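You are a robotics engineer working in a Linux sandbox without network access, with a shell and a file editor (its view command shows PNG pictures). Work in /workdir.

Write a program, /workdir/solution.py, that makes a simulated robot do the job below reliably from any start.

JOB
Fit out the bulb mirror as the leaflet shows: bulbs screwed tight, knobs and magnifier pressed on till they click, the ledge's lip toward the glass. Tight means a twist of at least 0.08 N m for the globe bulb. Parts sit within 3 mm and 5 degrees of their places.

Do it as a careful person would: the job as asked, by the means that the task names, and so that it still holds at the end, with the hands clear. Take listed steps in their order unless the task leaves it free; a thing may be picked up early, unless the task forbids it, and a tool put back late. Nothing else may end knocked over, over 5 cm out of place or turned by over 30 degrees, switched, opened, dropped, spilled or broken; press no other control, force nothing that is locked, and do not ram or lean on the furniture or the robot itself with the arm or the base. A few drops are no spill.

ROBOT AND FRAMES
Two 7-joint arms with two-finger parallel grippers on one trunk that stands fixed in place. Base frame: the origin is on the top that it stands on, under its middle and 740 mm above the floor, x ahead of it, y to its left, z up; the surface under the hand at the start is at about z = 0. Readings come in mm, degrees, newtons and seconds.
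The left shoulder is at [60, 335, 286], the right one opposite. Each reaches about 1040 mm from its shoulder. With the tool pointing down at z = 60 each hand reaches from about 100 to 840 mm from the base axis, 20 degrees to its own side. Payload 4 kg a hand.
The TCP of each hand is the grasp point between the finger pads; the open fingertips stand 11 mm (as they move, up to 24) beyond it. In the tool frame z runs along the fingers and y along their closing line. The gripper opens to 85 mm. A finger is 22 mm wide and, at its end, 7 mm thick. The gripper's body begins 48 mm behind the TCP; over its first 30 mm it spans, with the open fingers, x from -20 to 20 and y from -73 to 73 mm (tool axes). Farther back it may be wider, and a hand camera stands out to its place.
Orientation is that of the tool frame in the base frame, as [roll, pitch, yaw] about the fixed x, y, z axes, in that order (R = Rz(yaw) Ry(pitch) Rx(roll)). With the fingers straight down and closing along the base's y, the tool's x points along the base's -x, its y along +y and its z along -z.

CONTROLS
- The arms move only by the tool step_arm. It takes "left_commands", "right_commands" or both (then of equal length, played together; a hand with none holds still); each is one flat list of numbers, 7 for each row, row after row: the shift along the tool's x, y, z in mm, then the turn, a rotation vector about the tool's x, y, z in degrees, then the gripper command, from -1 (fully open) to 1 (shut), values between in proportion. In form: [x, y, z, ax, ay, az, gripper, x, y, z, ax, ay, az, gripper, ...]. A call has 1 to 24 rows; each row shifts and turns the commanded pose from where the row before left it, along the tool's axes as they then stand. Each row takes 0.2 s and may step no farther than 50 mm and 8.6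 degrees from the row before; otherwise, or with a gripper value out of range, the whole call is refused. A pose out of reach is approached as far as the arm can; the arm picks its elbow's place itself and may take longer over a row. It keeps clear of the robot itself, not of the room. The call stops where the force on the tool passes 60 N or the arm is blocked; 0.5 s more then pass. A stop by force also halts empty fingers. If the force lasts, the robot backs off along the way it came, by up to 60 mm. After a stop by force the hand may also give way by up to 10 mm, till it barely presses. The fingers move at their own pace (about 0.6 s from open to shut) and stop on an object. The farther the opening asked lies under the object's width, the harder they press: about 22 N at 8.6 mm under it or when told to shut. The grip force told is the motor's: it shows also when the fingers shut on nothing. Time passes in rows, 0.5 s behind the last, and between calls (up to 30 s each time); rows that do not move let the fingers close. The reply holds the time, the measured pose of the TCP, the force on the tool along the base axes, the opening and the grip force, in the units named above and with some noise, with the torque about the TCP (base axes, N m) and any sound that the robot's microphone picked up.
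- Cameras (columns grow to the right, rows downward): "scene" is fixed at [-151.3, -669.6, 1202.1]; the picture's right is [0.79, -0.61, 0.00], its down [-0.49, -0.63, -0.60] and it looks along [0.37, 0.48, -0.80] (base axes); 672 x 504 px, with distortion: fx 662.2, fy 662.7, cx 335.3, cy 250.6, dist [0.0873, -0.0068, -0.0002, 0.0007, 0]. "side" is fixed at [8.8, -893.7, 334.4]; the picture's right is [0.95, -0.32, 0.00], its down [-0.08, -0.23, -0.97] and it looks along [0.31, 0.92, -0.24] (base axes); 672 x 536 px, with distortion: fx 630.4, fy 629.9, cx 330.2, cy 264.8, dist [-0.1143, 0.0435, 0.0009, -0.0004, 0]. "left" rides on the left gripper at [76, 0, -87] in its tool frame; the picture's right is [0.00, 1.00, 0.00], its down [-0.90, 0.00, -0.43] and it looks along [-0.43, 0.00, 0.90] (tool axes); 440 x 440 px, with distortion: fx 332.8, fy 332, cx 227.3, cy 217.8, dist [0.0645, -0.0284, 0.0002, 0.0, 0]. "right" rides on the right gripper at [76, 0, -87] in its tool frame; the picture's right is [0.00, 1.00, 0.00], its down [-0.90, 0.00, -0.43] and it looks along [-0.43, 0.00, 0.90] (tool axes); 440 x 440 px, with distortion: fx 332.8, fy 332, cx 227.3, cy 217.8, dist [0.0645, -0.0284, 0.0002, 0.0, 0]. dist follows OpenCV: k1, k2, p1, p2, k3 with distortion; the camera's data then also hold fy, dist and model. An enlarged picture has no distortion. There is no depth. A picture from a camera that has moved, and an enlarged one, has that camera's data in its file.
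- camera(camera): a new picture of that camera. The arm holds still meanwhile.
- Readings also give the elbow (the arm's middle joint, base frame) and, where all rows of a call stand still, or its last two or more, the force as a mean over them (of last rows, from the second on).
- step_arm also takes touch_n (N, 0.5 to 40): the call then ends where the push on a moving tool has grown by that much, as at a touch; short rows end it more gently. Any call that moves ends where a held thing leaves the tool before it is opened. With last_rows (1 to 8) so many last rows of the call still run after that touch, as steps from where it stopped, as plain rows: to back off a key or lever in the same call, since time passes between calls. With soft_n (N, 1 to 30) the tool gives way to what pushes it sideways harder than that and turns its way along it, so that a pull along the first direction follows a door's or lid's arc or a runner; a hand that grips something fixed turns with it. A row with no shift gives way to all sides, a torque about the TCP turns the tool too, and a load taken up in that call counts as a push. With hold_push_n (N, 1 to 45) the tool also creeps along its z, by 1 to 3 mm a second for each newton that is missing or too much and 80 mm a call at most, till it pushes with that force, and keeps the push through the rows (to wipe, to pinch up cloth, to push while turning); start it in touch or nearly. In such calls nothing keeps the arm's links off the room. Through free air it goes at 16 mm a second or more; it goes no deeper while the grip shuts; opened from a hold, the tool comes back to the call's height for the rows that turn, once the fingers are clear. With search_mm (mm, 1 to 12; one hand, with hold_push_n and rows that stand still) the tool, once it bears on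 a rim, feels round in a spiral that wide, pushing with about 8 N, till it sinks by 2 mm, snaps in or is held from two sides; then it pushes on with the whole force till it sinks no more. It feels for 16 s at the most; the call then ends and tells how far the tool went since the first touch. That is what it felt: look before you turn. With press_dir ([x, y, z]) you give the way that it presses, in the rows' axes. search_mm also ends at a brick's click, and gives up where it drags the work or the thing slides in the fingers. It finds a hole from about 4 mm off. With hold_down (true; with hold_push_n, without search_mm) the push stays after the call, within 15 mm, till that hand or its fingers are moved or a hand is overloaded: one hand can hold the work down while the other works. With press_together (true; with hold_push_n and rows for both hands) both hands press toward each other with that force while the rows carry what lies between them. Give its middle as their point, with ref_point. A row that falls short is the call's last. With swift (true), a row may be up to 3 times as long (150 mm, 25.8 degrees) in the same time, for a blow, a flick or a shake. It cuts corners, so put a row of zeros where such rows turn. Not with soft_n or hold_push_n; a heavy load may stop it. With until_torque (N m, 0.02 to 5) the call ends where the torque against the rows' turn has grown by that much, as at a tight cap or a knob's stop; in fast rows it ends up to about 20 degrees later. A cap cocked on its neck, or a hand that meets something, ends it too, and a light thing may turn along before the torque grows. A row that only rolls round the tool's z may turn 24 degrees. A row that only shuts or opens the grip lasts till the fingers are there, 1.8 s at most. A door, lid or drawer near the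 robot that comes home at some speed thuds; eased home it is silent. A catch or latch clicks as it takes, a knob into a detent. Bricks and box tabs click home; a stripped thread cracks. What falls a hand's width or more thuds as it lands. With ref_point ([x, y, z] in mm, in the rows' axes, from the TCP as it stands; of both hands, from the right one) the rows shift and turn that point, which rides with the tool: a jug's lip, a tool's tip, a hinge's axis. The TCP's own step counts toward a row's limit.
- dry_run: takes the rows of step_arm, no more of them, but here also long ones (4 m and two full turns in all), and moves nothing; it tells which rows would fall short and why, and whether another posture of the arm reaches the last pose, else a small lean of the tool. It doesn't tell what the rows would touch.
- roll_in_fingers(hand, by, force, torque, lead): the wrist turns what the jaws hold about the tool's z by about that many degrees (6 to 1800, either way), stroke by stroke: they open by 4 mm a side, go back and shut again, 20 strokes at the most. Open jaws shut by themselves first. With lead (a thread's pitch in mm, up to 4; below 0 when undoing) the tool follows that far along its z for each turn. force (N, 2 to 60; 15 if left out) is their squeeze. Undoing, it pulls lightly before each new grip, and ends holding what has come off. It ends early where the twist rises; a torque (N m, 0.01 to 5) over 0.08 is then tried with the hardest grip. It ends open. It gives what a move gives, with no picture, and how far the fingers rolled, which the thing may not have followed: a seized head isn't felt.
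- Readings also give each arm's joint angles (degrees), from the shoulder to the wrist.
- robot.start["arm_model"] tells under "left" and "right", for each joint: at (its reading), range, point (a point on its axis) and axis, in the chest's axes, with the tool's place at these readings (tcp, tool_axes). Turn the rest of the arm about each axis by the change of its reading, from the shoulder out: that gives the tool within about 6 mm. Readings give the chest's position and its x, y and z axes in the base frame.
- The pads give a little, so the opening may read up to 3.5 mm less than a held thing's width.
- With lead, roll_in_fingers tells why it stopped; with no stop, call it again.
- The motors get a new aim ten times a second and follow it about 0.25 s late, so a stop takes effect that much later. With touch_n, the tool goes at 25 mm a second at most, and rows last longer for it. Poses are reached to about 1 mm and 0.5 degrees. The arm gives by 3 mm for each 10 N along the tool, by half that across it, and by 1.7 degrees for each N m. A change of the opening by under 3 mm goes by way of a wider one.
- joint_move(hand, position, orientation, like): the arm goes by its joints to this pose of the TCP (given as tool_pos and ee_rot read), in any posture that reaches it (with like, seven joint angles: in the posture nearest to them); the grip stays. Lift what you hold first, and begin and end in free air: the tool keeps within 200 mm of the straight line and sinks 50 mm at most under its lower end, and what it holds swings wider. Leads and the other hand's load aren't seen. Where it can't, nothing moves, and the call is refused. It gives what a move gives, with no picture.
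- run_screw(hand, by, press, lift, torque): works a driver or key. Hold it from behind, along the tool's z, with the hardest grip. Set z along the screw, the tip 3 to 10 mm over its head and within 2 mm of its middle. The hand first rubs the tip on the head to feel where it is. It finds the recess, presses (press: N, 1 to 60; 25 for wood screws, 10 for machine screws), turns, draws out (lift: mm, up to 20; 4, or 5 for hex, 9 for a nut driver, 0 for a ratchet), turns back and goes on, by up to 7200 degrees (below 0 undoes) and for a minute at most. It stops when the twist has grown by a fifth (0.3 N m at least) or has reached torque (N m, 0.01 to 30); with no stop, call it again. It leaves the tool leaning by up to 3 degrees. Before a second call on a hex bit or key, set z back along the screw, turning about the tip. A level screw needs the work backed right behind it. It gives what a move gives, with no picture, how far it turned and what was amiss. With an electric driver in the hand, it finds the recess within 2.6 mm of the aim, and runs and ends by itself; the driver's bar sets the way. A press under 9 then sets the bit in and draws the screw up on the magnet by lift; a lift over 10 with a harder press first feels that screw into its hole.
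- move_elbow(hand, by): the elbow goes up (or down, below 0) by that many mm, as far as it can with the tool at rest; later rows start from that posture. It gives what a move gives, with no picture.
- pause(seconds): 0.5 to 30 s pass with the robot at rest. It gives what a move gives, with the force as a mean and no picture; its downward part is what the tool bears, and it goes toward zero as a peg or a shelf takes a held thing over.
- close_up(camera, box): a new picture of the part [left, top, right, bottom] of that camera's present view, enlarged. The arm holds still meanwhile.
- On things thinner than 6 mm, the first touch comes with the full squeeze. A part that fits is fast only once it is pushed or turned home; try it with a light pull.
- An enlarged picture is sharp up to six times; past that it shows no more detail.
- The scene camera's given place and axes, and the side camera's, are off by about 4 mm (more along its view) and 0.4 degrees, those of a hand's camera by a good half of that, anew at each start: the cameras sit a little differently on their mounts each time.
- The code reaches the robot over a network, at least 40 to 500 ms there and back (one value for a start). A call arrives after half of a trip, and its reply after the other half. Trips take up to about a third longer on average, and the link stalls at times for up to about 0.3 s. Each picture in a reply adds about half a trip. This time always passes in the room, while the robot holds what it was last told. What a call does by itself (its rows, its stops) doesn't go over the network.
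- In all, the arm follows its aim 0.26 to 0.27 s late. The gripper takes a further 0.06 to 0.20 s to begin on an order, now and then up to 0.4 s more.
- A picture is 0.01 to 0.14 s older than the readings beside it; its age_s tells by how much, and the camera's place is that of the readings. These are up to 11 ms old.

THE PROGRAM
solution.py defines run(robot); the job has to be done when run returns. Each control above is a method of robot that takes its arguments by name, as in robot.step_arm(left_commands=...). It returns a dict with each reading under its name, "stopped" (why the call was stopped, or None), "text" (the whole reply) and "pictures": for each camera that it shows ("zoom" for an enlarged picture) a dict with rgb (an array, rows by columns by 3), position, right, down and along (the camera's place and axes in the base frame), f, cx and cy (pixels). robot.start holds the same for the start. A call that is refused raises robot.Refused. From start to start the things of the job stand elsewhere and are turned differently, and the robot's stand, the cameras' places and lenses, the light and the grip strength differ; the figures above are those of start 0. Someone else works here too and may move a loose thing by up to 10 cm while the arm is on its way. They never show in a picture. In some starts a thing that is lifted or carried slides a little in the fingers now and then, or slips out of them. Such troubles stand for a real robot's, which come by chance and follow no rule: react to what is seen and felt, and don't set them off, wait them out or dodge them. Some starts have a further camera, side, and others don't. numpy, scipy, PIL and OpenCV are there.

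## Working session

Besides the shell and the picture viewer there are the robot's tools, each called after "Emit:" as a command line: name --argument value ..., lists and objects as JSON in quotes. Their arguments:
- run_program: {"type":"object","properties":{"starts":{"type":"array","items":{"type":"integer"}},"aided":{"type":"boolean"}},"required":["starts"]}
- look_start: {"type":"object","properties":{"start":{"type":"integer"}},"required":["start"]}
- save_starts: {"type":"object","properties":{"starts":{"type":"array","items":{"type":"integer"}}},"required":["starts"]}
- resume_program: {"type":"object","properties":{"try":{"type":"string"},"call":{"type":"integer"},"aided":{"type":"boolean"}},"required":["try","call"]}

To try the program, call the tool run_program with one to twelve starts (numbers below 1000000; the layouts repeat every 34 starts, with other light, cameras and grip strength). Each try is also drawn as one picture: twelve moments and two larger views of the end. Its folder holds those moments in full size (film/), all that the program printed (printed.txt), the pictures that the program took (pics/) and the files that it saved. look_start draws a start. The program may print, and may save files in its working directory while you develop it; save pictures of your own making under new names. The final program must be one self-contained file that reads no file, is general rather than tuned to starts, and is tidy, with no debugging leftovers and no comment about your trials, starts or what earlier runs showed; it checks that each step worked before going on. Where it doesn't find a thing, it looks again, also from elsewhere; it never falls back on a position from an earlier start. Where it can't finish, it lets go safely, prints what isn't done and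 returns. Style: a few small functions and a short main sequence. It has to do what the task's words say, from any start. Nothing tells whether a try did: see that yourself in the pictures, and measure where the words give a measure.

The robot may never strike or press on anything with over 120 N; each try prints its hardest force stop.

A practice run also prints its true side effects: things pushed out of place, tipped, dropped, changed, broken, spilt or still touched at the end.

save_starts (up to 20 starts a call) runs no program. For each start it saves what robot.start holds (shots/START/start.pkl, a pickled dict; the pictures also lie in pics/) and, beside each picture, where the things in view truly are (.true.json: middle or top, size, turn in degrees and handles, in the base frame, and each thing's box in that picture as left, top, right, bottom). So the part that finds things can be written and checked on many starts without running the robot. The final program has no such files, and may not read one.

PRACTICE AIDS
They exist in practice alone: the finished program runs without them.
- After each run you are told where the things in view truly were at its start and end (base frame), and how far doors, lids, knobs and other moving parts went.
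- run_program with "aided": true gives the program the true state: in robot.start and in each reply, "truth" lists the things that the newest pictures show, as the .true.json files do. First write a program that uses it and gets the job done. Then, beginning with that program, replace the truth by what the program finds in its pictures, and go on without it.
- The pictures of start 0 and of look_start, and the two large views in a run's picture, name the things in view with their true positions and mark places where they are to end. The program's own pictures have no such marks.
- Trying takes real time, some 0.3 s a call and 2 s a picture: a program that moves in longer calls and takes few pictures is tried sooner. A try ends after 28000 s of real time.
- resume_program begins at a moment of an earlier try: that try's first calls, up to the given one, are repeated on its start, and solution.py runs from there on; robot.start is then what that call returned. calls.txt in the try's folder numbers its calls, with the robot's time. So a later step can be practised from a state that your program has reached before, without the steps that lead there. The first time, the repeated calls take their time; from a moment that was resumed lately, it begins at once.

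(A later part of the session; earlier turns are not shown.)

```bash
cd /workdir; cat src/30* src/35*
```

```text
# ---------------------------------------------------------------- seeing

def tints_of(rgb):
    """The picture as it is, and channels in which gold and pink reach about 100."""
    r, g, b = np.moveaxis(rgb, -1, 0)
    return {"any": rgb, "gold": 125 * (np.minimum(r, g) - b) / (g + 20), "pink": 750 * ((r + b) / 2 - g) / (g + 20)}


def camera_of(picture):
    return pose(picture["position"], np.c_[picture["right"], picture["down"], picture["along"]])


class View:
    """A picture of a hand's camera, with the parts masked that the own fingers hide."""

    def __init__(self, picture, arm):
        self.arm, self.tool = arm, arm.pose
        self.f, self.middle = picture["f"], np.array([picture["cx"], picture["cy"]])
        self.given = camera_of(picture)
        self.tints = tints_of(cv2.GaussianBlur(picture["rgb"].astype(np.float32), (0, 0), 0.8))
        self.free = np.ones(picture["rgb"].shape[:2], np.float32)
        self.hide(apply(self.tool, piece) for piece in finger_pieces(arm.width))

    @property
    def camera(self):
        return self.given @ nudge(self.arm.mount)

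    def pixels(self, points, matrix=None):
        """Where points show in the picture, and their depth; matrix takes them to the camera's axes."""
        local = apply(inv(self.camera) if matrix is None else matrix, points)
        depth = np.maximum(local[..., 2], 1)
        return self.middle + self.f * local[..., :2] / depth[..., None], depth

    def rays(self, pixels):
        return unit(np.c_[(pixels - self.middle) / self.f, np.ones(len(pixels))]) @ self.camera[:3, :3].T

    def hide(self, pieces):
        for piece in pieces:
            hull = cv2.convexHull(np.clip(self.pixels(piece)[0], -9000, 9000).astype(np.int32))
            cv2.fillConvexPoly(self.free, hull, 0)
            cv2.polylines(self.free, [hull], True, 0, 5)

    def sees(self, pixels):
        return sample(self.free, pixels, 0)[..., 0] > 0.99

    def grain(self):
        """For each pixel the direction across its edge, as a complex number of twice the angle and size up to 1."""
        slopes = [cv2.Sobel(self.tints["any"], -1, 1 - k, k) / 4 for k in (0, 1)]
        doubled = ((slopes[0] + 1j * slopes[1]) ** 2).sum(axis=2)
        return self.free * doubled / (abs(doubled) + 150)


def sample(image, pixels, outside=np.nan):
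    flat = pixels.reshape(-1, 2).astype(np.float32)
    rows = np.resize(flat, (len(flat) // 1000 + 1, 1000, 2))
    values = cv2.remap(image, rows, None, cv2.INTER_LINEAR, borderValue=[outside] * 4).reshape(rows.size // 2, -1)
    return values[:len(flat)].reshape(*pixels.shape[:-1], values.shape[1])


def outline(view, pieces, matrix, solid):
    """Points along the visible outline of convex pieces, with their pixels and outward normals there."""
    hulls = []
    for piece in pieces:
        pixels, depth = view.pixels(piece, matrix)
        if depth.min() > 20:
            order = cv2.convexHull(pixels.astype(np.float32), returnPoints=False)[:, 0]
            order = np.r_[order, order[0]]
            hulls.append((piece[order], pixels[order[:-1]], unit(np.diff(pixels[order], axis=0)[:, ::-1] * [1, -1])))
    found = [np.zeros((0, 7))]
    for ring, _, normals in hulls:
        run = np.r_[0, np.cumsum(norm(np.diff(ring, axis=0)))]
        steps = np.arange(1, run[-1], max(2, run[-1] / 120))
        points = np.c_[tuple(np.interp(steps, run, column) for column in ring.T)]
        pixels, depth = view.pixels(points, matrix)
        normals = normals[np.searchsorted(run, steps, "right") - 1]
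        beside = pixels + normals * (view.f / depth)[:, None]
        keep = view.sees(pixels)
        for other, vertices, outward in hulls:
            if solid and other is not ring:
                keep &= (beside @ outward.T - (vertices * outward).sum(axis=1)).max(axis=1) > 0
        found.append(np.c_[points, pixels, normals][keep])
    return np.vstack(found)


def edges(view, shape, matrix, span):
    """For the shape's lines: points, the edge nearby (pixel, normal), how clear it is (0 to 1), and how far off."""
    eye = inv(matrix)[:3, 3]
    marks = [mark for mark in shape.marks if (eye[2] - mark[0, 2]) * (mark[0, 2] + 0.1) > 0]
    lines = np.vstack([outline(view, shape.pieces if shape.tint else [], matrix, True),
                       outline(view, marks, matrix, False)])
    points, pixels, normals = np.split(lines[lines[:, 2] > shape.hidden_under], [3, 5], axis=1)
    scale = view.f / view.pixels(points, matrix)[1]
    offsets = np.maximum(span * scale, 2.5)[:, None] * np.linspace(-1, 1, 21)
    probes = pixels[:, None] + offsets[..., None] * normals[:, None]
    image, step = view.tints[shape.tint or "any"], (normals * np.maximum(offsets[:, 11:12], 1))[:, None]
    across, along = (np.nan_to_num(sample(image, probes - way) - sample(image, probes + way))
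                     for way in (step, step[..., ::-1] * [1, -1]))
    rise = across[..., 0] if shape.tint == "gold" else norm(across)
    rise = np.maximum(rise - norm(along), 0) * view.sees(probes)
    peaks = (rise[:, 1:-1] >= rise[:, :-2]) & (rise[:, 1:-1] > rise[:, 2:])
    merit = peaks * np.sqrt(rise[:, 1:-1]) * (1 - 0.6 * np.linspace(-0.9, 0.9, 19) ** 2)
    rows, best = np.arange(len(points)), merit.argmax(axis=1) + 1
    before, top, after = (rise[rows, best + k] for k in (-1, 0, 1))
    between = np.clip((after - before) / (2 * (2 * top - before - after) + 1e-6), -0.5, 0.5)
    off = offsets[rows, best] + between * offsets[:, 11]
    clear = peaks[rows, best - 1] * top ** 2 / (top ** 2 + 64)
    return points, pixels + off[:, None] * normals, normals, clear, abs(off) / np.maximum(scale, 1)


def adjust(views, shape, place, sigma, spans):
    """Fits the numbers, each expected within sigma of 0, that place(numbers, view) turns into a pose in a camera."""
    def gaps(numbers):
        found = [np.zeros(0)]
        for view, (points, targets, normals, _, _) in zip(views, seen):
            pixels, depth = view.pixels(points, place(numbers, view))
            found.append(((pixels - targets) * normals).sum(axis=1) * depth / view.f / (span / 4))
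        return np.concatenate(found)

    numbers, prior = np.zeros(len(sigma)), np.diag(1 / np.square(sigma))
    for span in spans:
        seen = [edges(view, shape, place(numbers, view), span) for view in views]
        trust = np.concatenate([[]] + [clear / np.sqrt(len(clear) + 1) for *_, clear, _ in seen])
        gap = gaps(numbers)
        slopes = np.array([(gaps(numbers + 0.01 * row) - gap) / 0.01 for row in np.eye(len(sigma))])
        step = np.zeros(len(sigma))
        for width in (9, 4, 2, 1, 1):
            weighted = slopes * trust / (1 + (gap + step @ slopes) ** 2 / width)
            step = -np.linalg.solve(weighted @ slopes.T + prior, weighted @ gap + prior @ numbers)
        numbers = numbers + step
    return numbers


def agreement(views, shape, where):
    """The share of the shape's visible lines that lie on edges in the pictures."""
    seen = [edges(view, shape, inv(view.camera) @ where, 2) for view in views]
    return sum(clear[off < 1].sum() for *_, clear, off in seen) / (sum(len(off) for *_, off in seen) + 15)


def fit(views, shape, guess, sigma=(8, 8, 8, 15, 15, 15), spans=(7, 5, 3.5, 2.5, 1.5, 1), axes=np.eye(3)):
    """The pose near the guess that fits the pictures best, and its agreement; sigma is meant along the axes."""
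    pivot = pose(guess[:3, 3], axes)
    before, after = {view: inv(view.camera) @ pivot for view in views}, inv(pivot) @ guess
    six = adjust(views, shape, lambda six, view: before[view] @ nudge(six) @ after, sigma, spans)
    where = pivot @ nudge(six) @ after
    return where, agreement(views, shape, where)


def calibrate(views, frame):
    """Finds how the cameras really sit on the hands, from views of the frame from several sides."""
    arms = list(dict.fromkeys(view.arm for view in views))
    level = shift(*frame.centre[:2], FACE) @ turn(z=np.degrees(np.arctan2(frame.pose[1, 0], frame.pose[0, 0])))

    def place(numbers, view):
        return inv(view.given @ nudge(numbers[6 + 6 * arms.index(view.arm):][:6])) @ level @ nudge(numbers[:6])

    sigma = [9, 9, 0.1, 0.1, 0.1, 9] + [3, 3, 4, 0.4, 0.4, 0.4] * len(arms)
    numbers = adjust(views, FRAME, place, sigma, (9, 7, 5, 3, 2, 1.2, 1, 0.8)).reshape(-1, 6)
    for arm, mount in zip(arms, numbers[1:]):
        arm.mount = mount


# ---------------------------------------------------------------- finding things

CELL = 2.0
CORNER = np.array([-200.0, -760.0])
GROUND = CORNER + CELL * np.moveaxis(np.indices((520, 760)), 0, -1)
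SEARCHED = (abs(GROUND[..., 1]) < 640) & (GROUND[..., 0] > 0) & (GROUND[..., 0] < 740)


def cells(points):
    """The ground cells under the points."""
    index = np.rint((points[..., :2] - CORNER) / CELL).astype(int)
    return tuple(np.clip(index[..., k], 0, GROUND.shape[k] - 1) for k in (0, 1))


def views_of(views, point, count=5):
    """The nearest views that show the point."""
    showing = [view for view in views if view.sees(view.pixels(point[None])[0])[0]]
    return sorted(showing, key=lambda view: norm(view.camera[:3, 3] - point))[:count]


def distinct(rated, apart):
    """Of rated poses, the best ones first, without those that lie near a better one."""
    kept = []
    for _, where in sorted(rated, key=lambda pair: -pair[0]):
        if all(norm(where[:2, 3] - other[:2, 3]) > apart for other in kept):
            kept.append(where)
    return kept


def mosaic(views, tint, z, area):
    """For each ground cell of the area, the share of the views that show the tint there at that height."""
    points, tinted, seen = np.insert(GROUND[area], 2, z, axis=1), 0, 0
    for view in views:
        pixels = view.pixels(points)[0]
        sees = view.sees(pixels)
        tinted, seen = tinted + sees * (sample(view.tints[tint], pixels)[:, 0] > 50), seen + sees
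    share = np.zeros(area.shape, np.float32)
    share[area] = tinted / np.maximum(seen, 2)
    return share


def rectangles(views, tint, size, z, area, count):
    """The poses at that height at which a rectangle of that size best covers a tinted patch."""
    share, inner = mosaic(views, tint, z, area), (np.array(size)[::-1] / CELL).astype(int) | 1
    left, top, columns, rows = cv2.boundingRect((share > 0.3).astype(np.uint8))
    side, found = int(np.hypot(columns, rows)) + 30, []
    for yaw in np.arange(0, 180, np.degrees(16 / norm(size))):
        matrix = cv2.getRotationMatrix2D((0, 0), -yaw, 1)
        matrix[:, 2] = side / 2 - matrix[:, :2] @ [left + columns / 2, top + rows / 2]
        turned = cv2.warpAffine(share, matrix, (side, side))
        inside, around = (cv2.boxFilter(turned, -1, inner + rim, normalize=False, borderType=0) for rim in (0, 8))
        merit = (2 * inside - around) / inner.prod()
        for _ in range(count):
            _, best, _, at = cv2.minMaxLoc(merit)
            cv2.circle(merit, at, int(inner.min()), 0, -1)
            column, row = cv2.invertAffineTransform(matrix) @ np.r_[at, 1]
            found.append((best, shift(*CORNER + CELL * np.array([row, column]), z) @ turn(z=yaw)))
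    return distinct([(merit, where) for merit, where in found if merit > 0.15], min(size) / 2)[:count]


def round_spots(views, radius, heights, area, count):
    """The places where the views show a round outline of that radius; each edge pixel votes for its middle."""
    coarse, area = GROUND[::2, ::2], area[::2, ::2]
    votes, seen = np.zeros((2, len(heights), *area.shape))
    for view in views:
        grain = view.grain()
        thin = (cv2.Canny(view.tints["any"].astype(np.uint8), 10, 20) > 0) & (abs(grain) > 0.1)
        pixels, across = np.argwhere(thin)[:, ::-1], np.sqrt(grain[thin])
        rays, eye = view.rays(pixels), view.camera[:3, 3]
        normals = radius * unit(np.cross(rays, view.rays(pixels + np.c_[-across.imag, across.real])))
        for k, z in enumerate(heights):
            for start in (eye + normals, eye - normals):
                length = (z - start[:, 2]) / np.minimum(rays[:, 2], -0.1)
                rows, columns = cells(start + length[:, None] * rays + CELL / 2)
                np.add.at(votes[k], (rows // 2, columns // 2), abs(across) * length / view.f)
            seen[k][area] += view.sees(view.pixels(np.insert(coarse[area], 2, z, axis=1))[0])
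    merit = ndimage.gaussian_filter(votes, (0, 0.7, 0.7)) - ndimage.gaussian_filter(votes, (0, 2, 2))
    merit *= (seen > 1) / (seen + 1)
    peaks = np.argwhere((merit == ndimage.maximum_filter(merit, 5)) & (merit > merit.max() / 8))
    return distinct([(merit[k, i, j], shift(*coarse[i, j], heights[k])) for k, i, j in peaks], radius / 2)[:count]


def lineness(view, points, tangents, blur):
    """How well edges of the view run through the points along the tangents, from -1 to 1."""
    grain = view.grain()
    pixels, depth = view.pixels(points)
    grain = cv2.GaussianBlur(np.dstack([grain.real, grain.imag]), (0, 0), blur * view.f / depth.mean())
    along = unit(view.pixels(points + tangents)[0] - pixels) @ [1, 1j]
    return -((sample(grain, pixels, 0) @ [1, 1j]) * along.conj() ** 2).real


def best_fit(views, shape, guesses, **options):
    """Of several guesses at one thing: the best agreement that fitting reaches, and that pose."""
    fits = [fit(views_of(views, guess[:3, 3]), shape, guess, **options)[::-1] for guess in guesses]
    return max(fits, key=lambda pair: pair[0], default=(0, None))


def find_large(views, shape, guesses):
    agreeing, where = best_fit(views, shape, guesses, sigma=(15, 15, 2, 0.5, 0.5, 4), spans=(14, 10, 7, 5, 3, 2, 1.5))
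    if agreeing < 0.35:
        raise Trouble(f"the {shape.name} is not to be seen")
    return Thing(shape, where)


def find_frame(views):
    spots = rectangles(views, "pink", (320, 260), FACE, SEARCHED, 1)
    return find_large(views, FRAME, [spot @ turn(z=yaw) @ shift(y=5) for spot in spots for yaw in (0, 180)])


def find_facing(views, shape, xs, z):
    """Finds the board or the leaflet, which face the robot, by their straight edges."""
    places = box(np.arange(*xs, 6), np.arange(-300, 300, 6), [z])
    sides = np.array([mark[ends] for mark in shape.marks if len(mark) == 4
                      for ends in ([0, 1], [0, 2], [1, 3], [2, 3])])
    points, tangents = np.linspace(sides[:, 0], sides[:, 1], 8, axis=1), unit(np.diff(sides, axis=1))
    merit = sum(lineness(view, places[:, None, None] + points, tangents, 4) for view in views)
    merit = np.sqrt(np.maximum(merit.mean(axis=2), 0)).sum(axis=1)
    return find_large(views, shape, distinct([(merit[k], shift(*places[k])) for k in np.argsort(-merit)[:60]], 15)[:4])


def stem_axis(views, centre):
    """The axis of a bulb with its globe there, for which both flanks of the stem lie on edges."""
    axes = directions(2000)
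    axes = axes[centre[2] - 48 * axes[:, 2] > -3]
    heights = np.arange(-18, -49, -3)
    radii = np.interp(-heights, [-z for _, z in STEM], [r for r, _ in STEM])[:, None]
    merit = 0
    for view in views:
        ray = unit(centre - view.camera[:3, 3])
        middle, aside = heights[:, None] * axes[:, None], radii * unit(np.cross(axes, ray))[:, None]
        flanks = lineness(view, centre + middle + np.array([aside, -aside]), axes[:, None], 1.2)
        shown = norm(np.cross(middle + aside, ray)) > GLOBE + 2
        merit = merit + (shown * (flanks.min(axis=0) + 0.2 * flanks.max(axis=0) - 0.15)).sum(axis=1)
    return axes[merit.argmax()]


def find_bulbs(views, area):
    globe, rated = Shape("globe", BULB.pieces[:1], tint="any"), []
    for spot in round_spots(views, GLOBE, np.arange(18, 92, 6), area, 18 if area is SEARCHED else 4):
        agreeing, where = best_fit(views, globe, [spot], sigma=(5, 5, 8, 0.1, 0.1, 0.1))
        if agreeing > 0.3:
            axes = [stem_axis(views_of(views, where[:3, 3], 9), where[:3, 3])] + [Z] * int(where[2, 3] > 47)
            guesses = [shift(*where[:3, 3]) @ tipped(Z, axis) for axis in axes]
            rated.append(best_fit(views, BULB, guesses, sigma=(1, 1, 1, 3, 3, 3), spans=(2.5, 1.5, 1)))
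    return rated


def find_magnifiers(views, area):
    return [best_fit(views, MAGNIFIER, [raised(spot, -drop) @ turn(x=flip) for drop, flip in ((9, 0), (3, 0), (4, 180))],
                     sigma=(4, 4, 4, 6, 6, 6))
            for spot in round_spots(views, 25.5, np.arange(12, 66, 6), area, 6 if area is SEARCHED else 2)]


def find_gold(views, area, shape, rests):
    """Finds gold parts; each way to rest is told by the size from above, the middle's height and the attitudes."""
    return [best_fit(views, shape, [spot @ turn(z=yaw) @ attitude for attitude in attitudes for yaw in (0, 180)],
                     sigma=(5, 5, 5, 8, 8, 8))
            for (size, height, attitudes), floor in product(rests, (5, 40))
            for spot in rectangles(views, "gold", size, floor + height, area, 4 if area is SEARCHED else 2)]


def find_knobs(views, area):
    return find_gold(views, area, KNOB, [((26, 26), 10, [turn()]), ((26, 20), 14, [turn(x=90)])])


def find_ledges(views, area):
    return find_gold(views, area, LEDGE, [((70, 46), 4, [turn(x=90), turn(x=-102)]),
                                          ((70, 14), 23, [turn(), turn(x=180)])])


FINDERS = {LEDGE: find_ledges, KNOB: find_knobs, MAGNIFIER: find_magnifiers, BULB: find_bulbs}
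```

```bash
cd /workdir; cat src/40* src/50*
```

```text
# ---------------------------------------------------------------- arms

UPPER_ARM, FOREARM, WRIST = 421, 314, 310
DOWN = turn(x=180)
LEVEL = 180  # with the TCP this high, the hand and its load pass over all parts


class Link:
    """Calls the robot's controls, keeps the newest readings and notes a click."""

    def __init__(self, robot):
        self.robot, self.readings, self.clicked = robot, dict(robot.start), False

    def call(self, control, **arguments):
        try:
            reply = getattr(self.robot, control)(**arguments)
        except self.robot.Refused as refusal:
            raise Trouble(f"{control} was refused: {refusal}") from None
        self.readings.update(reply)
        self.clicked |= any(line.startswith("heard") and "snap" in line for line in reply["text"].splitlines())
        return reply


def straight(waypoints, step=42):
    """The poses, a row apart, on straight lines from the first waypoint through the others."""
    poses = []
    for start, end in zip(waypoints, waypoints[1:]):
        six = difference(start, end)
        count = int(max(norm(six[:3]) / step, norm(six[3:]) / 7.5)) + 1
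        poses += [start @ nudge(six * k / count) for k in range(1, count + 1)]
    return poses


class Arm:
    """An arm with its gripper and camera. Its load is the held part, with a pose in the tool's axes."""

    def __init__(self, link, side):
        self.link, self.side, self.sign = link, side, 1 if side == "left" else -1
        self.shoulder = np.array([60, 335 * self.sign, 286])
        self.opening, self.load, self.mount = 85, None, np.zeros(6)
        self.lens = link.readings["pictures"][side]
        self.eye = inv(self.pose) @ camera_of(self.lens)

    def reading(self, name):
        return self.link.readings[f"{self.side}_{name}"]

    @property
    def pose(self):
        return pose(self.reading("tool_pos"), Rotation.from_euler("xyz", self.reading("ee_rot"), True).as_matrix())

    @property
    def width(self):
        return self.reading("width")

    @property
    def held(self):
        """The pose of the load in the base frame."""
        return self.pose @ self.load.pose

    def hand_pieces(self):
        return [apply(self.pose, piece) for piece in finger_pieces(self.width) + BODY]

    def load_pieces(self):
        return [apply(self.pose, piece) for piece in self.load.pieces()] if self.load else []

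    def stance(self, tool):
        """A pose as the TCP's height, the wrist's radius and bearing from the shoulder, the twist, and the lean."""
        x, y, _ = tool[:3, 3] - WRIST * tool[:3, 2] - self.shoulder
        wrist, heading = complex(x, y), complex(tool[0, 0] - tool[1, 1], tool[1, 0] + tool[0, 1])
        lean = complex(*tool[:2, 2]) * abs(wrist) / wrist
        return np.r_[tool[2, 3], abs(wrist), np.angle([wrist, wrist / heading], True), lean.real, lean.imag, tool[2, 2]]

    def pose_at(self, height, radius, bearing, twist, *lean):
        axes = (turn(z=bearing) @ tipped(-Z, np.array(lean)) @ DOWN @ turn(z=twist))[:3, :3]
        x, y, _ = self.shoulder + apply(turn(z=bearing), radius * X) + WRIST * axes[:, 2]
        return pose((x, y, height), axes)

    def posture(self, tool):
        """Roughly the joints' angles with the elbow up: bearing, upper arm's pitch, elbow, wrist's roll, bend, twist."""
        x, y, rise = tool[:3, 3] - WRIST * tool[:3, 2] - self.shoulder
        cosine = (x * x + y * y + rise * rise - UPPER_ARM ** 2 - FOREARM ** 2) / (2 * UPPER_ARM * FOREARM)
        elbow = np.arccos(min(max(cosine, -1), 1))
        pitch = np.arctan2(np.hypot(x, y), rise) - np.angle(UPPER_ARM + FOREARM * np.exp(1j * elbow))
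        bearing, pitch, elbow = np.degrees([np.arctan2(y, x), pitch, elbow])
        hand = turn(y=-pitch - elbow) @ turn(z=-bearing) @ tool
        roll = np.arctan(hand[1, 2] / (hand[0, 2] + np.copysign(0.05, hand[0, 2])))
        twist = np.angle(-complex(hand[0, 0] + hand[1, 1], hand[1, 0] - hand[0, 1]) * np.exp(-1j * roll))
        return bearing, pitch, elbow, *np.degrees([roll, np.arccos(0.9999 * hand[2, 2]), twist])

    def strain(self, tool):
        """How near the pose takes the joints to their ends: 0 at ease, infinite if too near."""
        bearing, _, elbow, roll, bend, twist = self.posture(tool)
        shares = np.abs([bearing / 150, (elbow - 83) / 59, bend / 106])
        if shares.max() > 1:
            return np.inf
        return 0.06 * (shares ** 4 / (1.03 - shares)).sum() + 0.3 * (roll / 70) ** 4 + 0.3 * (twist / 130) ** 8

    def rows(self, poses):
        rows = [np.r_[difference(start, end), 1 - 2 * self.opening / 85] for start, end in zip([self.pose] + poses, poses)]
        return {f"{self.side}_commands": np.round(rows, 4).ravel().tolist()}

    def reaches(self, waypoints):
        return "every row is in reach" in self.link.call("dry_run", **self.rows(waypoints))["text"]

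    def move(self, *waypoints, step=42, **options):
        """Goes through the waypoints, and returns why it was stopped, if it was."""
        poses, stopped = straight([self.pose, *waypoints], step), None
        while poses and not stopped:
            stopped, poses = self.link.call("step_arm", **self.rows(poses[:24]), **options)["stopped"], poses[24:]
        if self.load and self.width < 5:
            name, self.load = self.load.shape.name, None
            raise Trouble(f"the {name} slipped from the {self.side} hand")
        return stopped

    def go(self, *waypoints, **options):
        stopped = self.move(*waypoints, **options)
        if stopped or norm(difference(self.pose, waypoints[-1])) > 12:
            raise Trouble(f"the {self.side} hand did not arrive: {stopped or 'out of reach'}")

    def settle(self, goal, within=0.6):
        """Goes to a pose nearby, and corrects till the hand is that close sideways."""
        self.go(goal, step=15)
        for _ in range(8):
            if norm(self.pose[:2, 3] - goal[:2, 3]) < within and abs(self.pose[2, 3] - goal[2, 3]) < 1.2:
                break
            self.go(self.pose @ nudge(0.7 * difference(self.pose, goal)))

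    def push(self, force, rows=6, **options):
        """Presses straight down with that force."""
        self.move(*[self.pose] * rows, hold_push_n=force, press_dir=(-self.pose[2, :3]).tolist(), **options)

    def open(self, opening):
        self.opening, self.load = opening, None
        self.move(self.pose)

    def grasp(self, part, grip):
        """Shuts the fingers on a part, which centres it between them."""
        self.open(0)
        if abs(self.width + 1 - grip.width) > 3.5:
            self.open(opening_for(grip.width))
            raise Trouble(f"the {self.side} hand missed the {part.shape.name}")
        self.load = Thing(part.shape, inv(self.pose) @ part.pose)
        self.load.pose[1, 3] = inv(grip.pose)[1, 3]

    def straighten(self, goal):
        """Goes by the joints to a pose with the fingers down, so that the elbow is up and the wrist untwisted."""
        bearing, pitch, elbow, _, bend, twist = self.posture(goal)
        self.link.call("joint_move", hand=self.side, position=goal[:3, 3].tolist(),
                       orientation=Rotation.from_matrix(goal[:3, :3]).as_euler("xyz", True).tolist(),
                       like=[-self.sign * bearing, pitch, 0, elbow, 0, bend, self.sign * twist])

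    def look(self, point=None, radius=None):
        """A view of the hand's camera, enlarged to that radius around the point if one is given."""
        middle = half = len(self.lens["rgb"]) / 2
        if point is not None:
            x, y, depth = apply(inv(self.pose @ self.eye), point)
            scale, size = self.lens["f"] / depth, 2 * half
            half = np.clip(scale * radius, size / 12, half)
            middle = np.clip([self.lens["cx"] + scale * x, self.lens["cy"] + scale * y], half, size - half)
        window = np.r_[np.full(2, middle) - half, np.full(2, middle) + half].astype(int).tolist()
        return View(self.link.call("close_up", camera=self.side, box=window)["pictures"]["zoom"], self)


# ---------------------------------------------------------------- planning

# A site: where a part's origin ends up in the frame's axes, and how far above that it is let go and first touches.
Site = namedtuple("Site", "name shape seat rest entry")
SITES = ([Site("the ledge", LEDGE, shift(*SLOT, 7.5), 0, 15.5)]
         + [Site(f"the {side} knob", KNOB, shift(*pin, 12), 3, 10) for side, pin in zip(("left", "right"), KNOB_PINS)]
         + [Site("the magnifier", MAGNIFIER, shift(*MAGNIFIER_PIN, 11), 3, 10)]
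         + [Site(f"bulb {k + 1}", BULB, shift(*socket, 35.5), 8.5, 20) for k, socket in enumerate(SOCKETS)])

Option = namedtuple("Option", "cost arm grip")

# A way to bring a part: the options that pick it and that place it, and its pose where it changes hands.
Way = namedtuple("Way", "pick take meeting")


class Relief:
    """The height of things over each ground cell, and the same with the things widened by several margins."""

    MARGINS, PENALTIES = (2, 6, 10, 18), (np.inf, 2.0, 0.8, 0.3)

    def __init__(self, pieces):
        self.heights = np.zeros(GROUND.shape[:2], np.float32)
        for piece in pieces:
            patch = tuple(slice(index.min(), index.max() + 1) for index in cells(piece))
            planes = ConvexHull(piece).equations
            upward = planes[:, 2] + 1e-7
            bounds = -(GROUND[patch] @ planes[:, :2].T + planes[:, 3]) / upward
            top, bottom = bounds[..., upward > 0].min(axis=2), bounds[..., upward < 0].max(axis=2)
            self.heights[patch] = np.maximum(self.heights[patch], top * (top > bottom))
        discs = [norm(np.indices((margin + 1,) * 2).T * CELL - margin) < margin + 1 for margin in self.MARGINS]
        self.widened = np.dstack([cv2.dilate(self.heights, disc.astype(np.uint8)) + 1 for disc in discs])

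    def lifts(self, points):
        """For each margin, how far the points would have to rise to be clear."""
        return (self.widened[cells(points)] - points[:, 2:]).max(axis=0)

    def crowding(self, points):
        return sum(penalty for penalty, lift in zip(self.PENALTIES, self.lifts(points)) if lift > 0.01)


def lean_of(tool):
    return np.degrees(np.arccos(-0.999999 * tool[2, 2]))


def effort(arm, tool, relief, points):
    """How awkward it is for the hand, made of these points, to come down to that pose; infinite if it can't."""
    cost = arm.strain(tool) + arm.strain(raised(tool, max(LEVEL - tool[2, 3], 0)))
    if cost == np.inf:
        return cost
    across = max(-arm.sign * tool[1, 3], 0)
    return cost + across / 300 + lean_of(tool) / 30 + (lean_of(tool) / 40) ** 2 + relief.crowding(apply(tool, points))


def cheapest(options):
    """The options that are possible, the cheapest first; each begins with its cost."""
    return sorted((option for option in options if option[0] < np.inf), key=lambda option: option[0])


def ways_to_pick(arms, part, relief):
    """Grips on a resting part, each lifted as far as it takes to keep the fingers off what is under them."""
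    for grip in GRIPS[part.shape]:
        tool, points = part.pose @ grip.pose, skin(grip.width, opening_for(grip.width))
        if lean_of(tool) < 56 and abs(tool[2, 1]) < 0.45:
            lift = max(relief.lifts(apply(tool, points))[0], 0)
            if lift < 7.5:
                tool, extra = raised(tool, lift), 0.2 * lift + 4 * abs(tool[2, 1])
                lifted = Grip(inv(part.pose) @ tool, grip.width)
                yield from (Option(extra + effort(arm, tool, relief, points), arm, lifted) for arm in arms)


def ways_to_place(arm, grip, shape, where, relief):
    """The poses of the tool, with their costs, that put a part with that grip there; round parts may be turned."""
    if lean_of(grip.pose) > 81 or shape is LEDGE and grip.width > 20:
        return []
    tools = [where @ turn(z=yaw) @ grip.pose for yaw in ([0] if shape is LEDGE else range(0, 360, 15))]
    points = skin(grip.width, opening_for(grip.width))
    return cheapest((effort(arm, tool, relief, points), tool) for tool in tools)


def with_placing(options, shape, where, relief, count=60):
    """The first options again, with the cost of placing the part added."""
    return cheapest(option._replace(cost=option.cost + cost) for option in options[:count]
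                    for cost, _ in ways_to_place(option.arm, option.grip, shape, where, relief)[:1])


def hands_apart(giving, taking):
    """Whether the second grip can come in along its fingers and close while the first one holds and lets go."""
    points = skin(taking.width, opening_for(taking.width))
    points = np.vstack([apply(inv(giving.pose) @ taking.pose @ shift(z=-back), points) for back in (0, 15, 40)])
    pieces = finger_pieces(giving.width) + finger_pieces(opening_for(giving.width)) + BODY
    return all((np.c_[points, np.ones(len(points))] @ ConvexHull(piece).equations.T).max(axis=1).min() > 2
               for piece in pieces)


def meetings(giving, taking):
    """Poses of a part in mid-air, with their costs, at which both hands come down on it like a V."""
    first, second = giving.grip.pose[:3, 2], taking.grip.pose[:3, 2]
    up, across = -unit(first + second + 1e-3 * giving.grip.pose[:3, 0]), unit(first - second) * taking.arm.sign
    upright = pose(axes=np.array([np.cross(across, up), across, up]))
    for x, yaw, pitch in product((360, 420), range(-60, 61, 20), (0, -20, 20)):
        where = shift(x, 0, 200) @ turn(z=yaw) @ turn(y=pitch) @ upright
        yield sum(hand.arm.strain(where @ hand.grip.pose @ shift(z=-back))
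                  for hand, back in product((giving, taking), (0, 130))) + abs(pitch) / 100 + abs(yaw) / 100, where


def ways_to_hand_over(arms, picks, shape, where, relief):
    """Ways in which one hand picks the part and the other takes it over, the easiest first."""
    takes = [Option(0, arm, grip) for arm, grip in product(arms, GRIPS[shape]) if lean_of(grip.pose) < 21]
    takes = with_placing(takes, shape, where, relief, len(takes))
    pairs = cheapest((pick.cost + take.cost + abs(angle(pick.grip.pose[:3, 2], take.grip.pose[:3, 2]) - 90) / 20, pick, take)
                     for pick, take in product(picks[:20], takes) if pick.arm is not take.arm)
    pairs = islice((pair for pair in pairs[:150] if hands_apart(pair[1].grip, pair[2].grip)), 20)
    return [way for _, way in cheapest((cost + more, Way(pick, take, meeting)) for cost, pick, take in pairs
                                       for more, meeting in cheapest(meetings(pick, take))[:1])]


def ways_to_look(arm, point, relief, leans=(15, 0, -12), distances=(270, 340)):
    """Poses of the tool, with their costs, from which its camera sees the point at a slant."""
    sight = apply(turn(y=-20), Z)
    for azimuth, lean, distance in product(range(0, 360, 15), leans, distances):
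        tool = shift(*point) @ turn(z=azimuth) @ turn(y=lean) @ DOWN @ shift(*-distance * sight - arm.eye[:3, 3])
        ray = np.linspace(point, apply(tool, arm.eye[:3, 3]), 40)[4:]
        cost = 2 * arm.strain(tool) + (leans[0] - lean) / 25 + distance / 300 + min(relief.crowding(ray), 1.5)
        yield cost + 4 * relief.crowding(apply(raised(tool, -20), skin(85))), tool


def routes(arm, goal, relief):
    """Waypoints to the goal, with their costs: up to a level, round the shoulder, and down."""
    points = np.vstack([skin(round(arm.width))] + (arm.load.pieces() if arm.load else []))
    for level, bulge in product((LEVEL, 260, 340), (0, 0.5, 1)):
        start, end = arm.stance(arm.pose), arm.stance(goal)
        start[0], end[0] = max(start[0], level), max(end[0], level)
        start[3] += 360 * round((arm.sign * arm.reading("joint angles")[6] - start[3]) / 360)
        stances = np.linspace(start, end, 9)
        stances[:, 1] += bulge * np.sin(np.linspace(0, np.pi, 9)) * (380 - stances[:, 1])
        waypoints = [arm.pose_at(*stance) for stance in stances]
        costs = [min(arm.strain(tool), 3) + relief.crowding(apply(raised(tool, -15), points))
                 for tool in straight(waypoints, 25)]
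        yield np.mean(costs) + level / 1000 + bulge / 10, waypoints + [goal]


def ways_to_screw(arm, where, relief):
    """Poses for the start of a stroke, with their costs and how far the hand is free to turn from there."""
    tools = [where @ shift(z=11.5) @ DOWN @ turn(z=yaw) for yaw in range(0, 360, 10)]
    costs = np.array([effort(arm, tool, relief, skin(40, 58)) for tool in tools])
    for start, steps in product(range(36), (9, 6, 4, 2)):
        yield np.take(costs, range(start, start + steps + 1), mode="wrap").max() + 6 / steps, arm, tools[start], 10 * steps
```

```bash
cd /workdir; cat src/60* src/70*
```

```text
# ---------------------------------------------------------------- the work place

COUNTS = {shape: sum(site.shape is shape for site in SITES) for shape in FINDERS}


class Cell:
    """The two arms, and what is known of the things before them."""

    def __init__(self, robot):
        self.link = Link(robot)
        self.arms = [Arm(self.link, side) for side in ("left", "right")]
        self.frame, self.fixtures, self.loose, self.filled = None, [], [], []

    def other(self, arm):
        return self.arms[arm is self.arms[0]]

    def nearest(self, point):
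        return min(self.arms, key=lambda arm: norm(arm.shoulder - point))

    def seat(self, site, height=0):
        return self.frame.pose @ site.seat @ shift(z=height)

    def parts(self):
        return [Thing(site.shape, self.seat(site)) for site in self.filled] + self.loose

    def relief(self, without=None, arm=None):
        """The relief of all things but one, and of that arm's hand."""
        things = [thing for thing in self.fixtures + self.parts() if thing is not without]
        hand = arm.hand_pieces() + arm.load_pieces() if arm else []
        return Relief(TRUNK.pieces + [piece for thing in things for piece in thing.pieces()] + hand)


def home_of(arm):
    return shift(290, 530 * arm.sign, 300) @ turn(z=35 * arm.sign) @ DOWN


def try_travel(cell, arm, goal, *beyond):
    """Takes the hand over everything to the goal, if there is a way and it can go on to the poses beyond."""
    relief = cell.relief(arm=cell.other(arm))
    for _, waypoints in cheapest(routes(arm, goal, relief))[:3]:
        if arm.reaches(waypoints + list(beyond)):
            arm.go(*waypoints)
            return True
    return False


def park(cell, arm):
    """Takes the hand to its side of the table, and raises the elbow if it has swung aside and the joints allow it."""
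    home = home_of(arm)
    if norm(difference(arm.pose, home)) > 20 and not try_travel(cell, arm, home):
        arm.go(raised(arm.pose, max(330 - arm.pose[2, 3], 0)))
        arm.straighten(home)
    if abs(arm.reading("joint angles")[2]) > 20:
        with suppress(Trouble):
            arm.straighten(home)


def travel(cell, arm, goal, *beyond):
    """Like try_travel, with the other hand put out of the way first."""
    park(cell, cell.other(arm))
    return try_travel(cell, arm, goal, *beyond)


def hover(cell, options, height):
    """Of options that end with an arm and a tool pose, hovers over the first that can be reached, and returns it."""
    for option in options[:12]:
        arm, tool = option[-2:]
        if travel(cell, arm, raised(tool, height), tool):
            return option
    raise Trouble("no hand can get there")


def look_around(cell, arm, point, radius, count=2):
    """Slanting views of the point from different sides, each enlarged to that radius."""
    options, views = cheapest(ways_to_look(arm, point, cell.relief())), []
    arm.open(85)
    for _ in range(count):
        _, _, tool = hover(cell, [(cost, arm, tool) for cost, tool in options], 0)
        views.append(arm.look(point, radius))
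        options = cheapest((cost + np.interp(angle(other[:2, 0], tool[:2, 0]), (0, 90, 120, 180), (4, 0, 0, 1)), other)
                           for cost, other in options)
    return views


def watch(cell, holder):
    """Brings the other hand's camera, if it can get there, to where it sees the held part from the side."""
    arm = cell.other(holder)
    options = ways_to_look(arm, holder.held[:3, 3], cell.relief(arm=holder), (30, 15), (340, 420))
    arm.open(85)
    for _, tool in cheapest((cost + abs(angle(tool[:2, 0], holder.pose[:2, 0]) - 125) / 60, tool)
                            for cost, tool in options)[:12]:
        if try_travel(cell, arm, tool):
            return


def find_fixtures(cell, views):
    cell.frame = find_frame(views)
    cell.fixtures = [cell.frame, find_facing(views, BOARD, (220, 480), 6), find_facing(views, LEAFLET, (420, 680), 0)]


def find_parts(cell, views):
    """Lists the parts that are still loose, taking the clearest finds that rest on something and overlap no other."""
    cell.loose = []
    heights = cell.relief().heights
    finds = [(-agreeing, Thing(shape, where)) for shape, finder in FINDERS.items()
             for agreeing, where in finder(views, SEARCHED) if agreeing > 0.4]
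    for _, find in cheapest(finds):
        floor, lowest = heights[cells(find.centre)], np.vstack(find.pieces())[:, 2].min()
        rests = floor - 3 < find.centre[2] and -6 < lowest < 56
        alone = all(norm(part.centre[:2] - find.centre[:2]) > 24 for part in cell.parts())
        if rests and alone and sum(part.shape is find.shape for part in cell.parts()) < COUNTS[find.shape]:
            cell.loose.append(find)


def survey(cell, offset):
    """Looks over the whole table with both hands and finds everything afresh."""
    views = []
    for arm in cell.arms:
        arm.open(85)
        for x, y in ((230, 360), (450, 360), (450, 200), (230, 200), (230, 40), (450, 40)):
            if travel(cell, arm, shift(x + offset[0], y * arm.sign + offset[1], 400) @ turn(z=-90 * arm.sign) @ DOWN):
                views.append(arm.look())
    find_fixtures(cell, views)
    for arm in cell.arms[::-1]:
        views += look_around(cell, arm, cell.frame.centre, 400, 3)
    calibrate(views, cell.frame)
    find_fixtures(cell, views)
    find_parts(cell, views)


def inspect(cell, part):
    """Measures a loose part from close by."""
    views = look_around(cell, cell.nearest(part.centre), part.centre, 65)
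    finds = FINDERS[part.shape](views, norm(GROUND - part.centre[:2]) < 60)
    finds = cheapest((-agreeing, where) for agreeing, where in finds
                     if agreeing > 0.4 and norm(where[:3, 3] - part.centre) < 25)
    if not finds:
        raise Trouble(f"the {part.shape.name} is no longer where it was")
    part.pose = finds[0][1]


def refit_frame(cell, views, hidden=()):
    for view in views:
        view.hide([piece for part in cell.parts() for piece in part.pieces()] + list(hidden))
    where, agreeing = fit(views, FRAME, cell.frame.pose, sigma=(4, 4, 0.5, 0.15, 0.15, 1.5))
    if agreeing < 0.4:
        raise Trouble("the frame is no longer where it was")
    cell.frame.pose = where


def refit_load(cell, arm, radius):
    """Measures with both cameras how the held part sits between the pads, and returns their views."""
    views = [hand.look(arm.held[:3, 3], radius) for hand in (arm, cell.other(arm))]
    views[1].hide(arm.hand_pieces())
    where, agreeing = fit(views, arm.load.shape, arm.held, sigma=(3, 1, 3, 2, 8, 1), axes=arm.pose[:3, :3])
    if agreeing < 0.25:
        raise Trouble(f"the {arm.load.shape.name} has shifted in the fingers")
    arm.load.pose = inv(arm.pose) @ where
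    return views


# ---------------------------------------------------------------- the steps of the job

LEAD, TIGHT = 2.8, 0.2  # the bulbs' thread in mm a turn, and their twist in N m
ATTEMPTS = 14


def plan(cell, part, site):
    """The ways to bring the part to the site: with one hand, else from hand to hand, else by another spot first."""
    where, relief = cell.seat(site, site.rest), cell.relief(without=part)
    picks = cheapest(ways_to_pick(cell.arms, part, relief))
    return ([Way(pick, pick, None) for pick in with_placing(picks, part.shape, where, relief)]
            or ways_to_hand_over(cell.arms, picks, part.shape, where, relief)
            or [Way(pick, None, None) for pick in picks])


def pick_up(cell, part, ways):
    """Picks the part up in the first way that is in reach, and returns that way."""
    way, arm, tool = hover(cell, [(way, way.pick.arm, part.pose @ way.pick.grip.pose) for way in ways], 70)
    if agreement([arm.look(part.centre, 65)], part.shape, part.pose) < 0.25:
        raise Trouble(f"the {part.shape.name} is no longer where it was")
    arm.open(opening_for(way.pick.grip.width))
    arm.go(raised(tool, 40))
    arm.go(raised(tool, 3), step=5, touch_n=4)
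    arm.settle(tool, 1)
    arm.grasp(part, way.pick.grip)
    cell.loose.remove(part)
    arm.go(raised(arm.pose, 60), step=15)
    return way


def free_spots(cell, arm):
    """Poses of the tool, with their costs, that put the held part, leaning as it is now, on the work board."""
    relief, points = cell.relief(), np.vstack([skin(round(arm.width), 85), *arm.load.pieces()])
    for spot in apply(cell.fixtures[1].pose, box((-90, -20, 50), range(-400, 401, 50), [0])):
        room = relief.crowding(spot + lathe((0, 2), (25, 2), (50, 2), sides=12))
        room += 4 * arm.strain(shift(*spot) @ DOWN)
        for yaw in range(0, 360, 45):
            tool = shift(*spot) @ turn(z=yaw) @ shift(*-arm.held[:3, 3]) @ arm.pose
            tool = raised(tool, relief.lifts(apply(tool, points))[0])
            yield room + effort(arm, tool, relief, points), arm, tool


def set_down(cell, arm):
    """Lowers the held part onto a free spot, or where it is if there is none in reach, and lets go."""
    with suppress(Trouble):
        hover(cell, cheapest(free_spots(cell, arm)), 25)
    arm.move(raised(arm.pose, -arm.pose[2, 3]), step=3, touch_n=3)
    if arm.load:
        cell.loose.append(Thing(arm.load.shape, arm.held))
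    arm.open(opening_for(arm.width))
    arm.go(raised(arm.pose, 50), step=15)


def hand_over(cell, giver, take, meeting):
    """Passes the held part to the other hand."""
    taker, grasping = take.arm, meeting @ take.grip.pose
    taker.open(opening_for(take.grip.width))
    if not (travel(cell, giver, meeting @ inv(giver.load.pose))
            and try_travel(cell, taker, grasping @ shift(z=-130), grasping)):
        raise Trouble("the hands can't meet")
    refit_load(cell, giver, 55)
    part = Thing(giver.load.shape, giver.held)
    grasping = part.pose @ take.grip.pose
    try:
        taker.go(grasping @ shift(z=-45))
        taker.go(grasping @ shift(z=-2), step=5, touch_n=5)
        taker.settle(grasping, 1)
        taker.grasp(part, take.grip)
        giver.open(opening_for(giver.width))
    finally:
        empty = giver if taker.load else taker
        empty.move(empty.pose @ shift(z=-130), step=25)


def aim(cell, arm, site):
    """Looks at the frame and the held part, and returns the tool's pose at which the part is home."""
    watch(cell, arm)
    refit_frame(cell, refit_load(cell, arm, 110), arm.load_pieces())
    seat = cell.seat(site)
    if site.shape is not LEDGE:
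        seat = pose(seat[:3, 3], (tipped(arm.held[:3, 2], seat[:3, 2]) @ arm.held)[:3, :3])
    return seat @ inv(arm.load.pose)


def insert(arm, site, goal):
    """Lowers the held part into its place, feeling for it if need be; tells whether it went in."""
    def height():
        return arm.pose[2, 3] - goal[2, 3]

    arm.settle(raised(goal, site.entry + 3), 0.5)
    arm.move(raised(goal, site.rest - 3), step=3, touch_n=4)
    if height() > site.entry - 3:
        arm.push(9, search_mm=4)
    if height() < site.entry - 3:
        arm.push(10)
    return height() < site.rest + 3


def place(cell, arm, site):
    """Puts the held part into its site, and lets go only once it is in."""
    width = round(arm.width)
    for _ in range(4):
        grip = Grip(inv(arm.load.pose), width)
        ways = ways_to_place(arm, grip, site.shape, cell.seat(site, site.rest), cell.relief())
        hover(cell, [(arm, tool) for _, tool in ways], site.entry - site.rest + 30)
        if insert(arm, site, aim(cell, arm, site)):
            cell.filled.append(site)
            arm.open(opening_for(width))
            arm.go(raised(arm.pose, 50), step=15)
            return
        arm.go(raised(arm.pose, 30), step=10)
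    raise Trouble(f"{site.name} does not go in")


def bring(cell, site):
    """Takes the easiest loose part of the right kind to the site, or to a spot where it is easier to take."""
    parts = [part for part in cell.loose if part.shape is site.shape]
    for part in sorted(parts, key=lambda part: angle(part.pose[:3, 2], Z) // 30):
        inspect(cell, part)
        ways = plan(cell, part, site)
        if ways:
            pick, take, meeting = pick_up(cell, part, ways)
            if take is None:
                return set_down(cell, pick.arm)
            if take is not pick:
                hand_over(cell, pick.arm, take, meeting)
            return place(cell, take.arm, site)
    raise Trouble(f"no {site.shape.name} is to be seen that a hand can take")


def press(cell, site):
    """Presses a knob or the magnifier home with the shut fingers."""
    top, relief = cell.seat(site, site.shape.pieces[0][:, 2].max()), cell.relief()
    tools = [top @ turn(z=yaw) @ DOWN @ shift(z=-fingertip(0)) for yaw in range(0, 360, 15)]
    _, arm, tool = hover(cell, cheapest((effort(arm, tool, relief, skin(0)), arm, tool)
                                        for arm, tool in product(cell.arms, tools)), 45)
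    arm.open(0)
    arm.settle(raised(tool, site.entry), 1)
    arm.move(raised(tool, -3), step=3, touch_n=4)
    for force in (30, 45):
        if not cell.link.clicked:
            arm.push(force, 10)
    arm.go(raised(arm.pose, 40), step=15)


def screw(cell, site):
    """Turns a bulb that stands in its socket, stroke by stroke, till it is tight."""
    relief = cell.relief()
    ways = cheapest(way for arm in cell.arms for way in ways_to_screw(arm, cell.seat(site), relief))
    sweep, arm, tool = hover(cell, [(sweep, arm, tool) for _, arm, tool, sweep in ways], 60)
    arm.open(58)
    arm.go(tool, step=5, touch_n=5)
    for _ in range(1600 // sweep):
        arm.settle(tool, 1)
        reply = cell.link.call("roll_in_fingers", hand=arm.side, by=sweep, torque=TIGHT, lead=LEAD)
        if reply["stopped"]:
            break
    arm.go(raised(arm.pose, 50), step=15)
    if "rose to the torque" not in (reply["stopped"] or ""):
        raise Trouble(f"{site.name} did not get tight: {reply['stopped']}")


def check(cell, site):
    """Looks whether the part sits in its place; if it does not even stand there, the site counts as empty again."""
    seat = cell.seat(site)
    views = look_around(cell, cell.nearest(seat[:3, 3]), seat[:3, 3], 110)
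    sigma = (4, 4, 6) + (0.5 if site.shape is BULB else 3,) * 3
    where, agreeing = fit(views, site.shape.sunk(1.5 - site.seat[2, 3]), seat, sigma)
    refit_frame(cell, views)
    off = difference(cell.seat(site), where)
    if agreeing < 0.3 or norm(off[:2]) > 4 or off[2] > site.rest + 3.5:
        cell.filled.remove(site)
    if site not in cell.filled or norm(off[:3]) > 2.5 or norm(off[3:5]) > 5:
        cell.link.clicked = False
        raise Trouble(f"{site.name} does not sit right")


def fit_out(cell, site):
    """Does one step of the leaflet."""
    for _ in range(3):
        if site not in cell.filled:
            cell.link.clicked = False
            bring(cell, site)
    if site not in cell.filled:
        raise Trouble(f"there is no good grip on the {site.shape.name}")
    if site.shape is BULB:
        screw(cell, site)
    elif site.shape is not LEDGE and not cell.link.clicked:
        press(cell, site)
    check(cell, site)


def clear_hands(cell):
    """Puts down what the hands hold and takes them away."""
    for arm in sorted(cell.arms, key=lambda arm: arm.load is not None):
        with suppress(Trouble):
            arm.move(raised(arm.pose, max(LEVEL - arm.pose[2, 3], 0)), step=15)
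        with suppress(Trouble):
            if arm.load:
                set_down(cell, arm)
            park(cell, arm)


def run(robot):
    cell, left = Cell(robot), list(SITES)
    for arm in cell.arms:
        arm.go(shift(-80, 60 * arm.sign, 90) @ arm.pose)
        arm.straighten(home_of(arm))
    for attempt in range(ATTEMPTS):
        try:
            survey(cell, 30 * directions(ATTEMPTS)[attempt, :2] * bool(attempt))
            while left:
                fit_out(cell, left[0])
                left.pop(0)
            break
        except Trouble as trouble:
            print(f"Looking again, as {trouble}.")
        finally:
            clear_hands(cell)
    print(f"Not done: {', '.join(site.name for site in left)}." if left else "The mirror is fitted out.")
```

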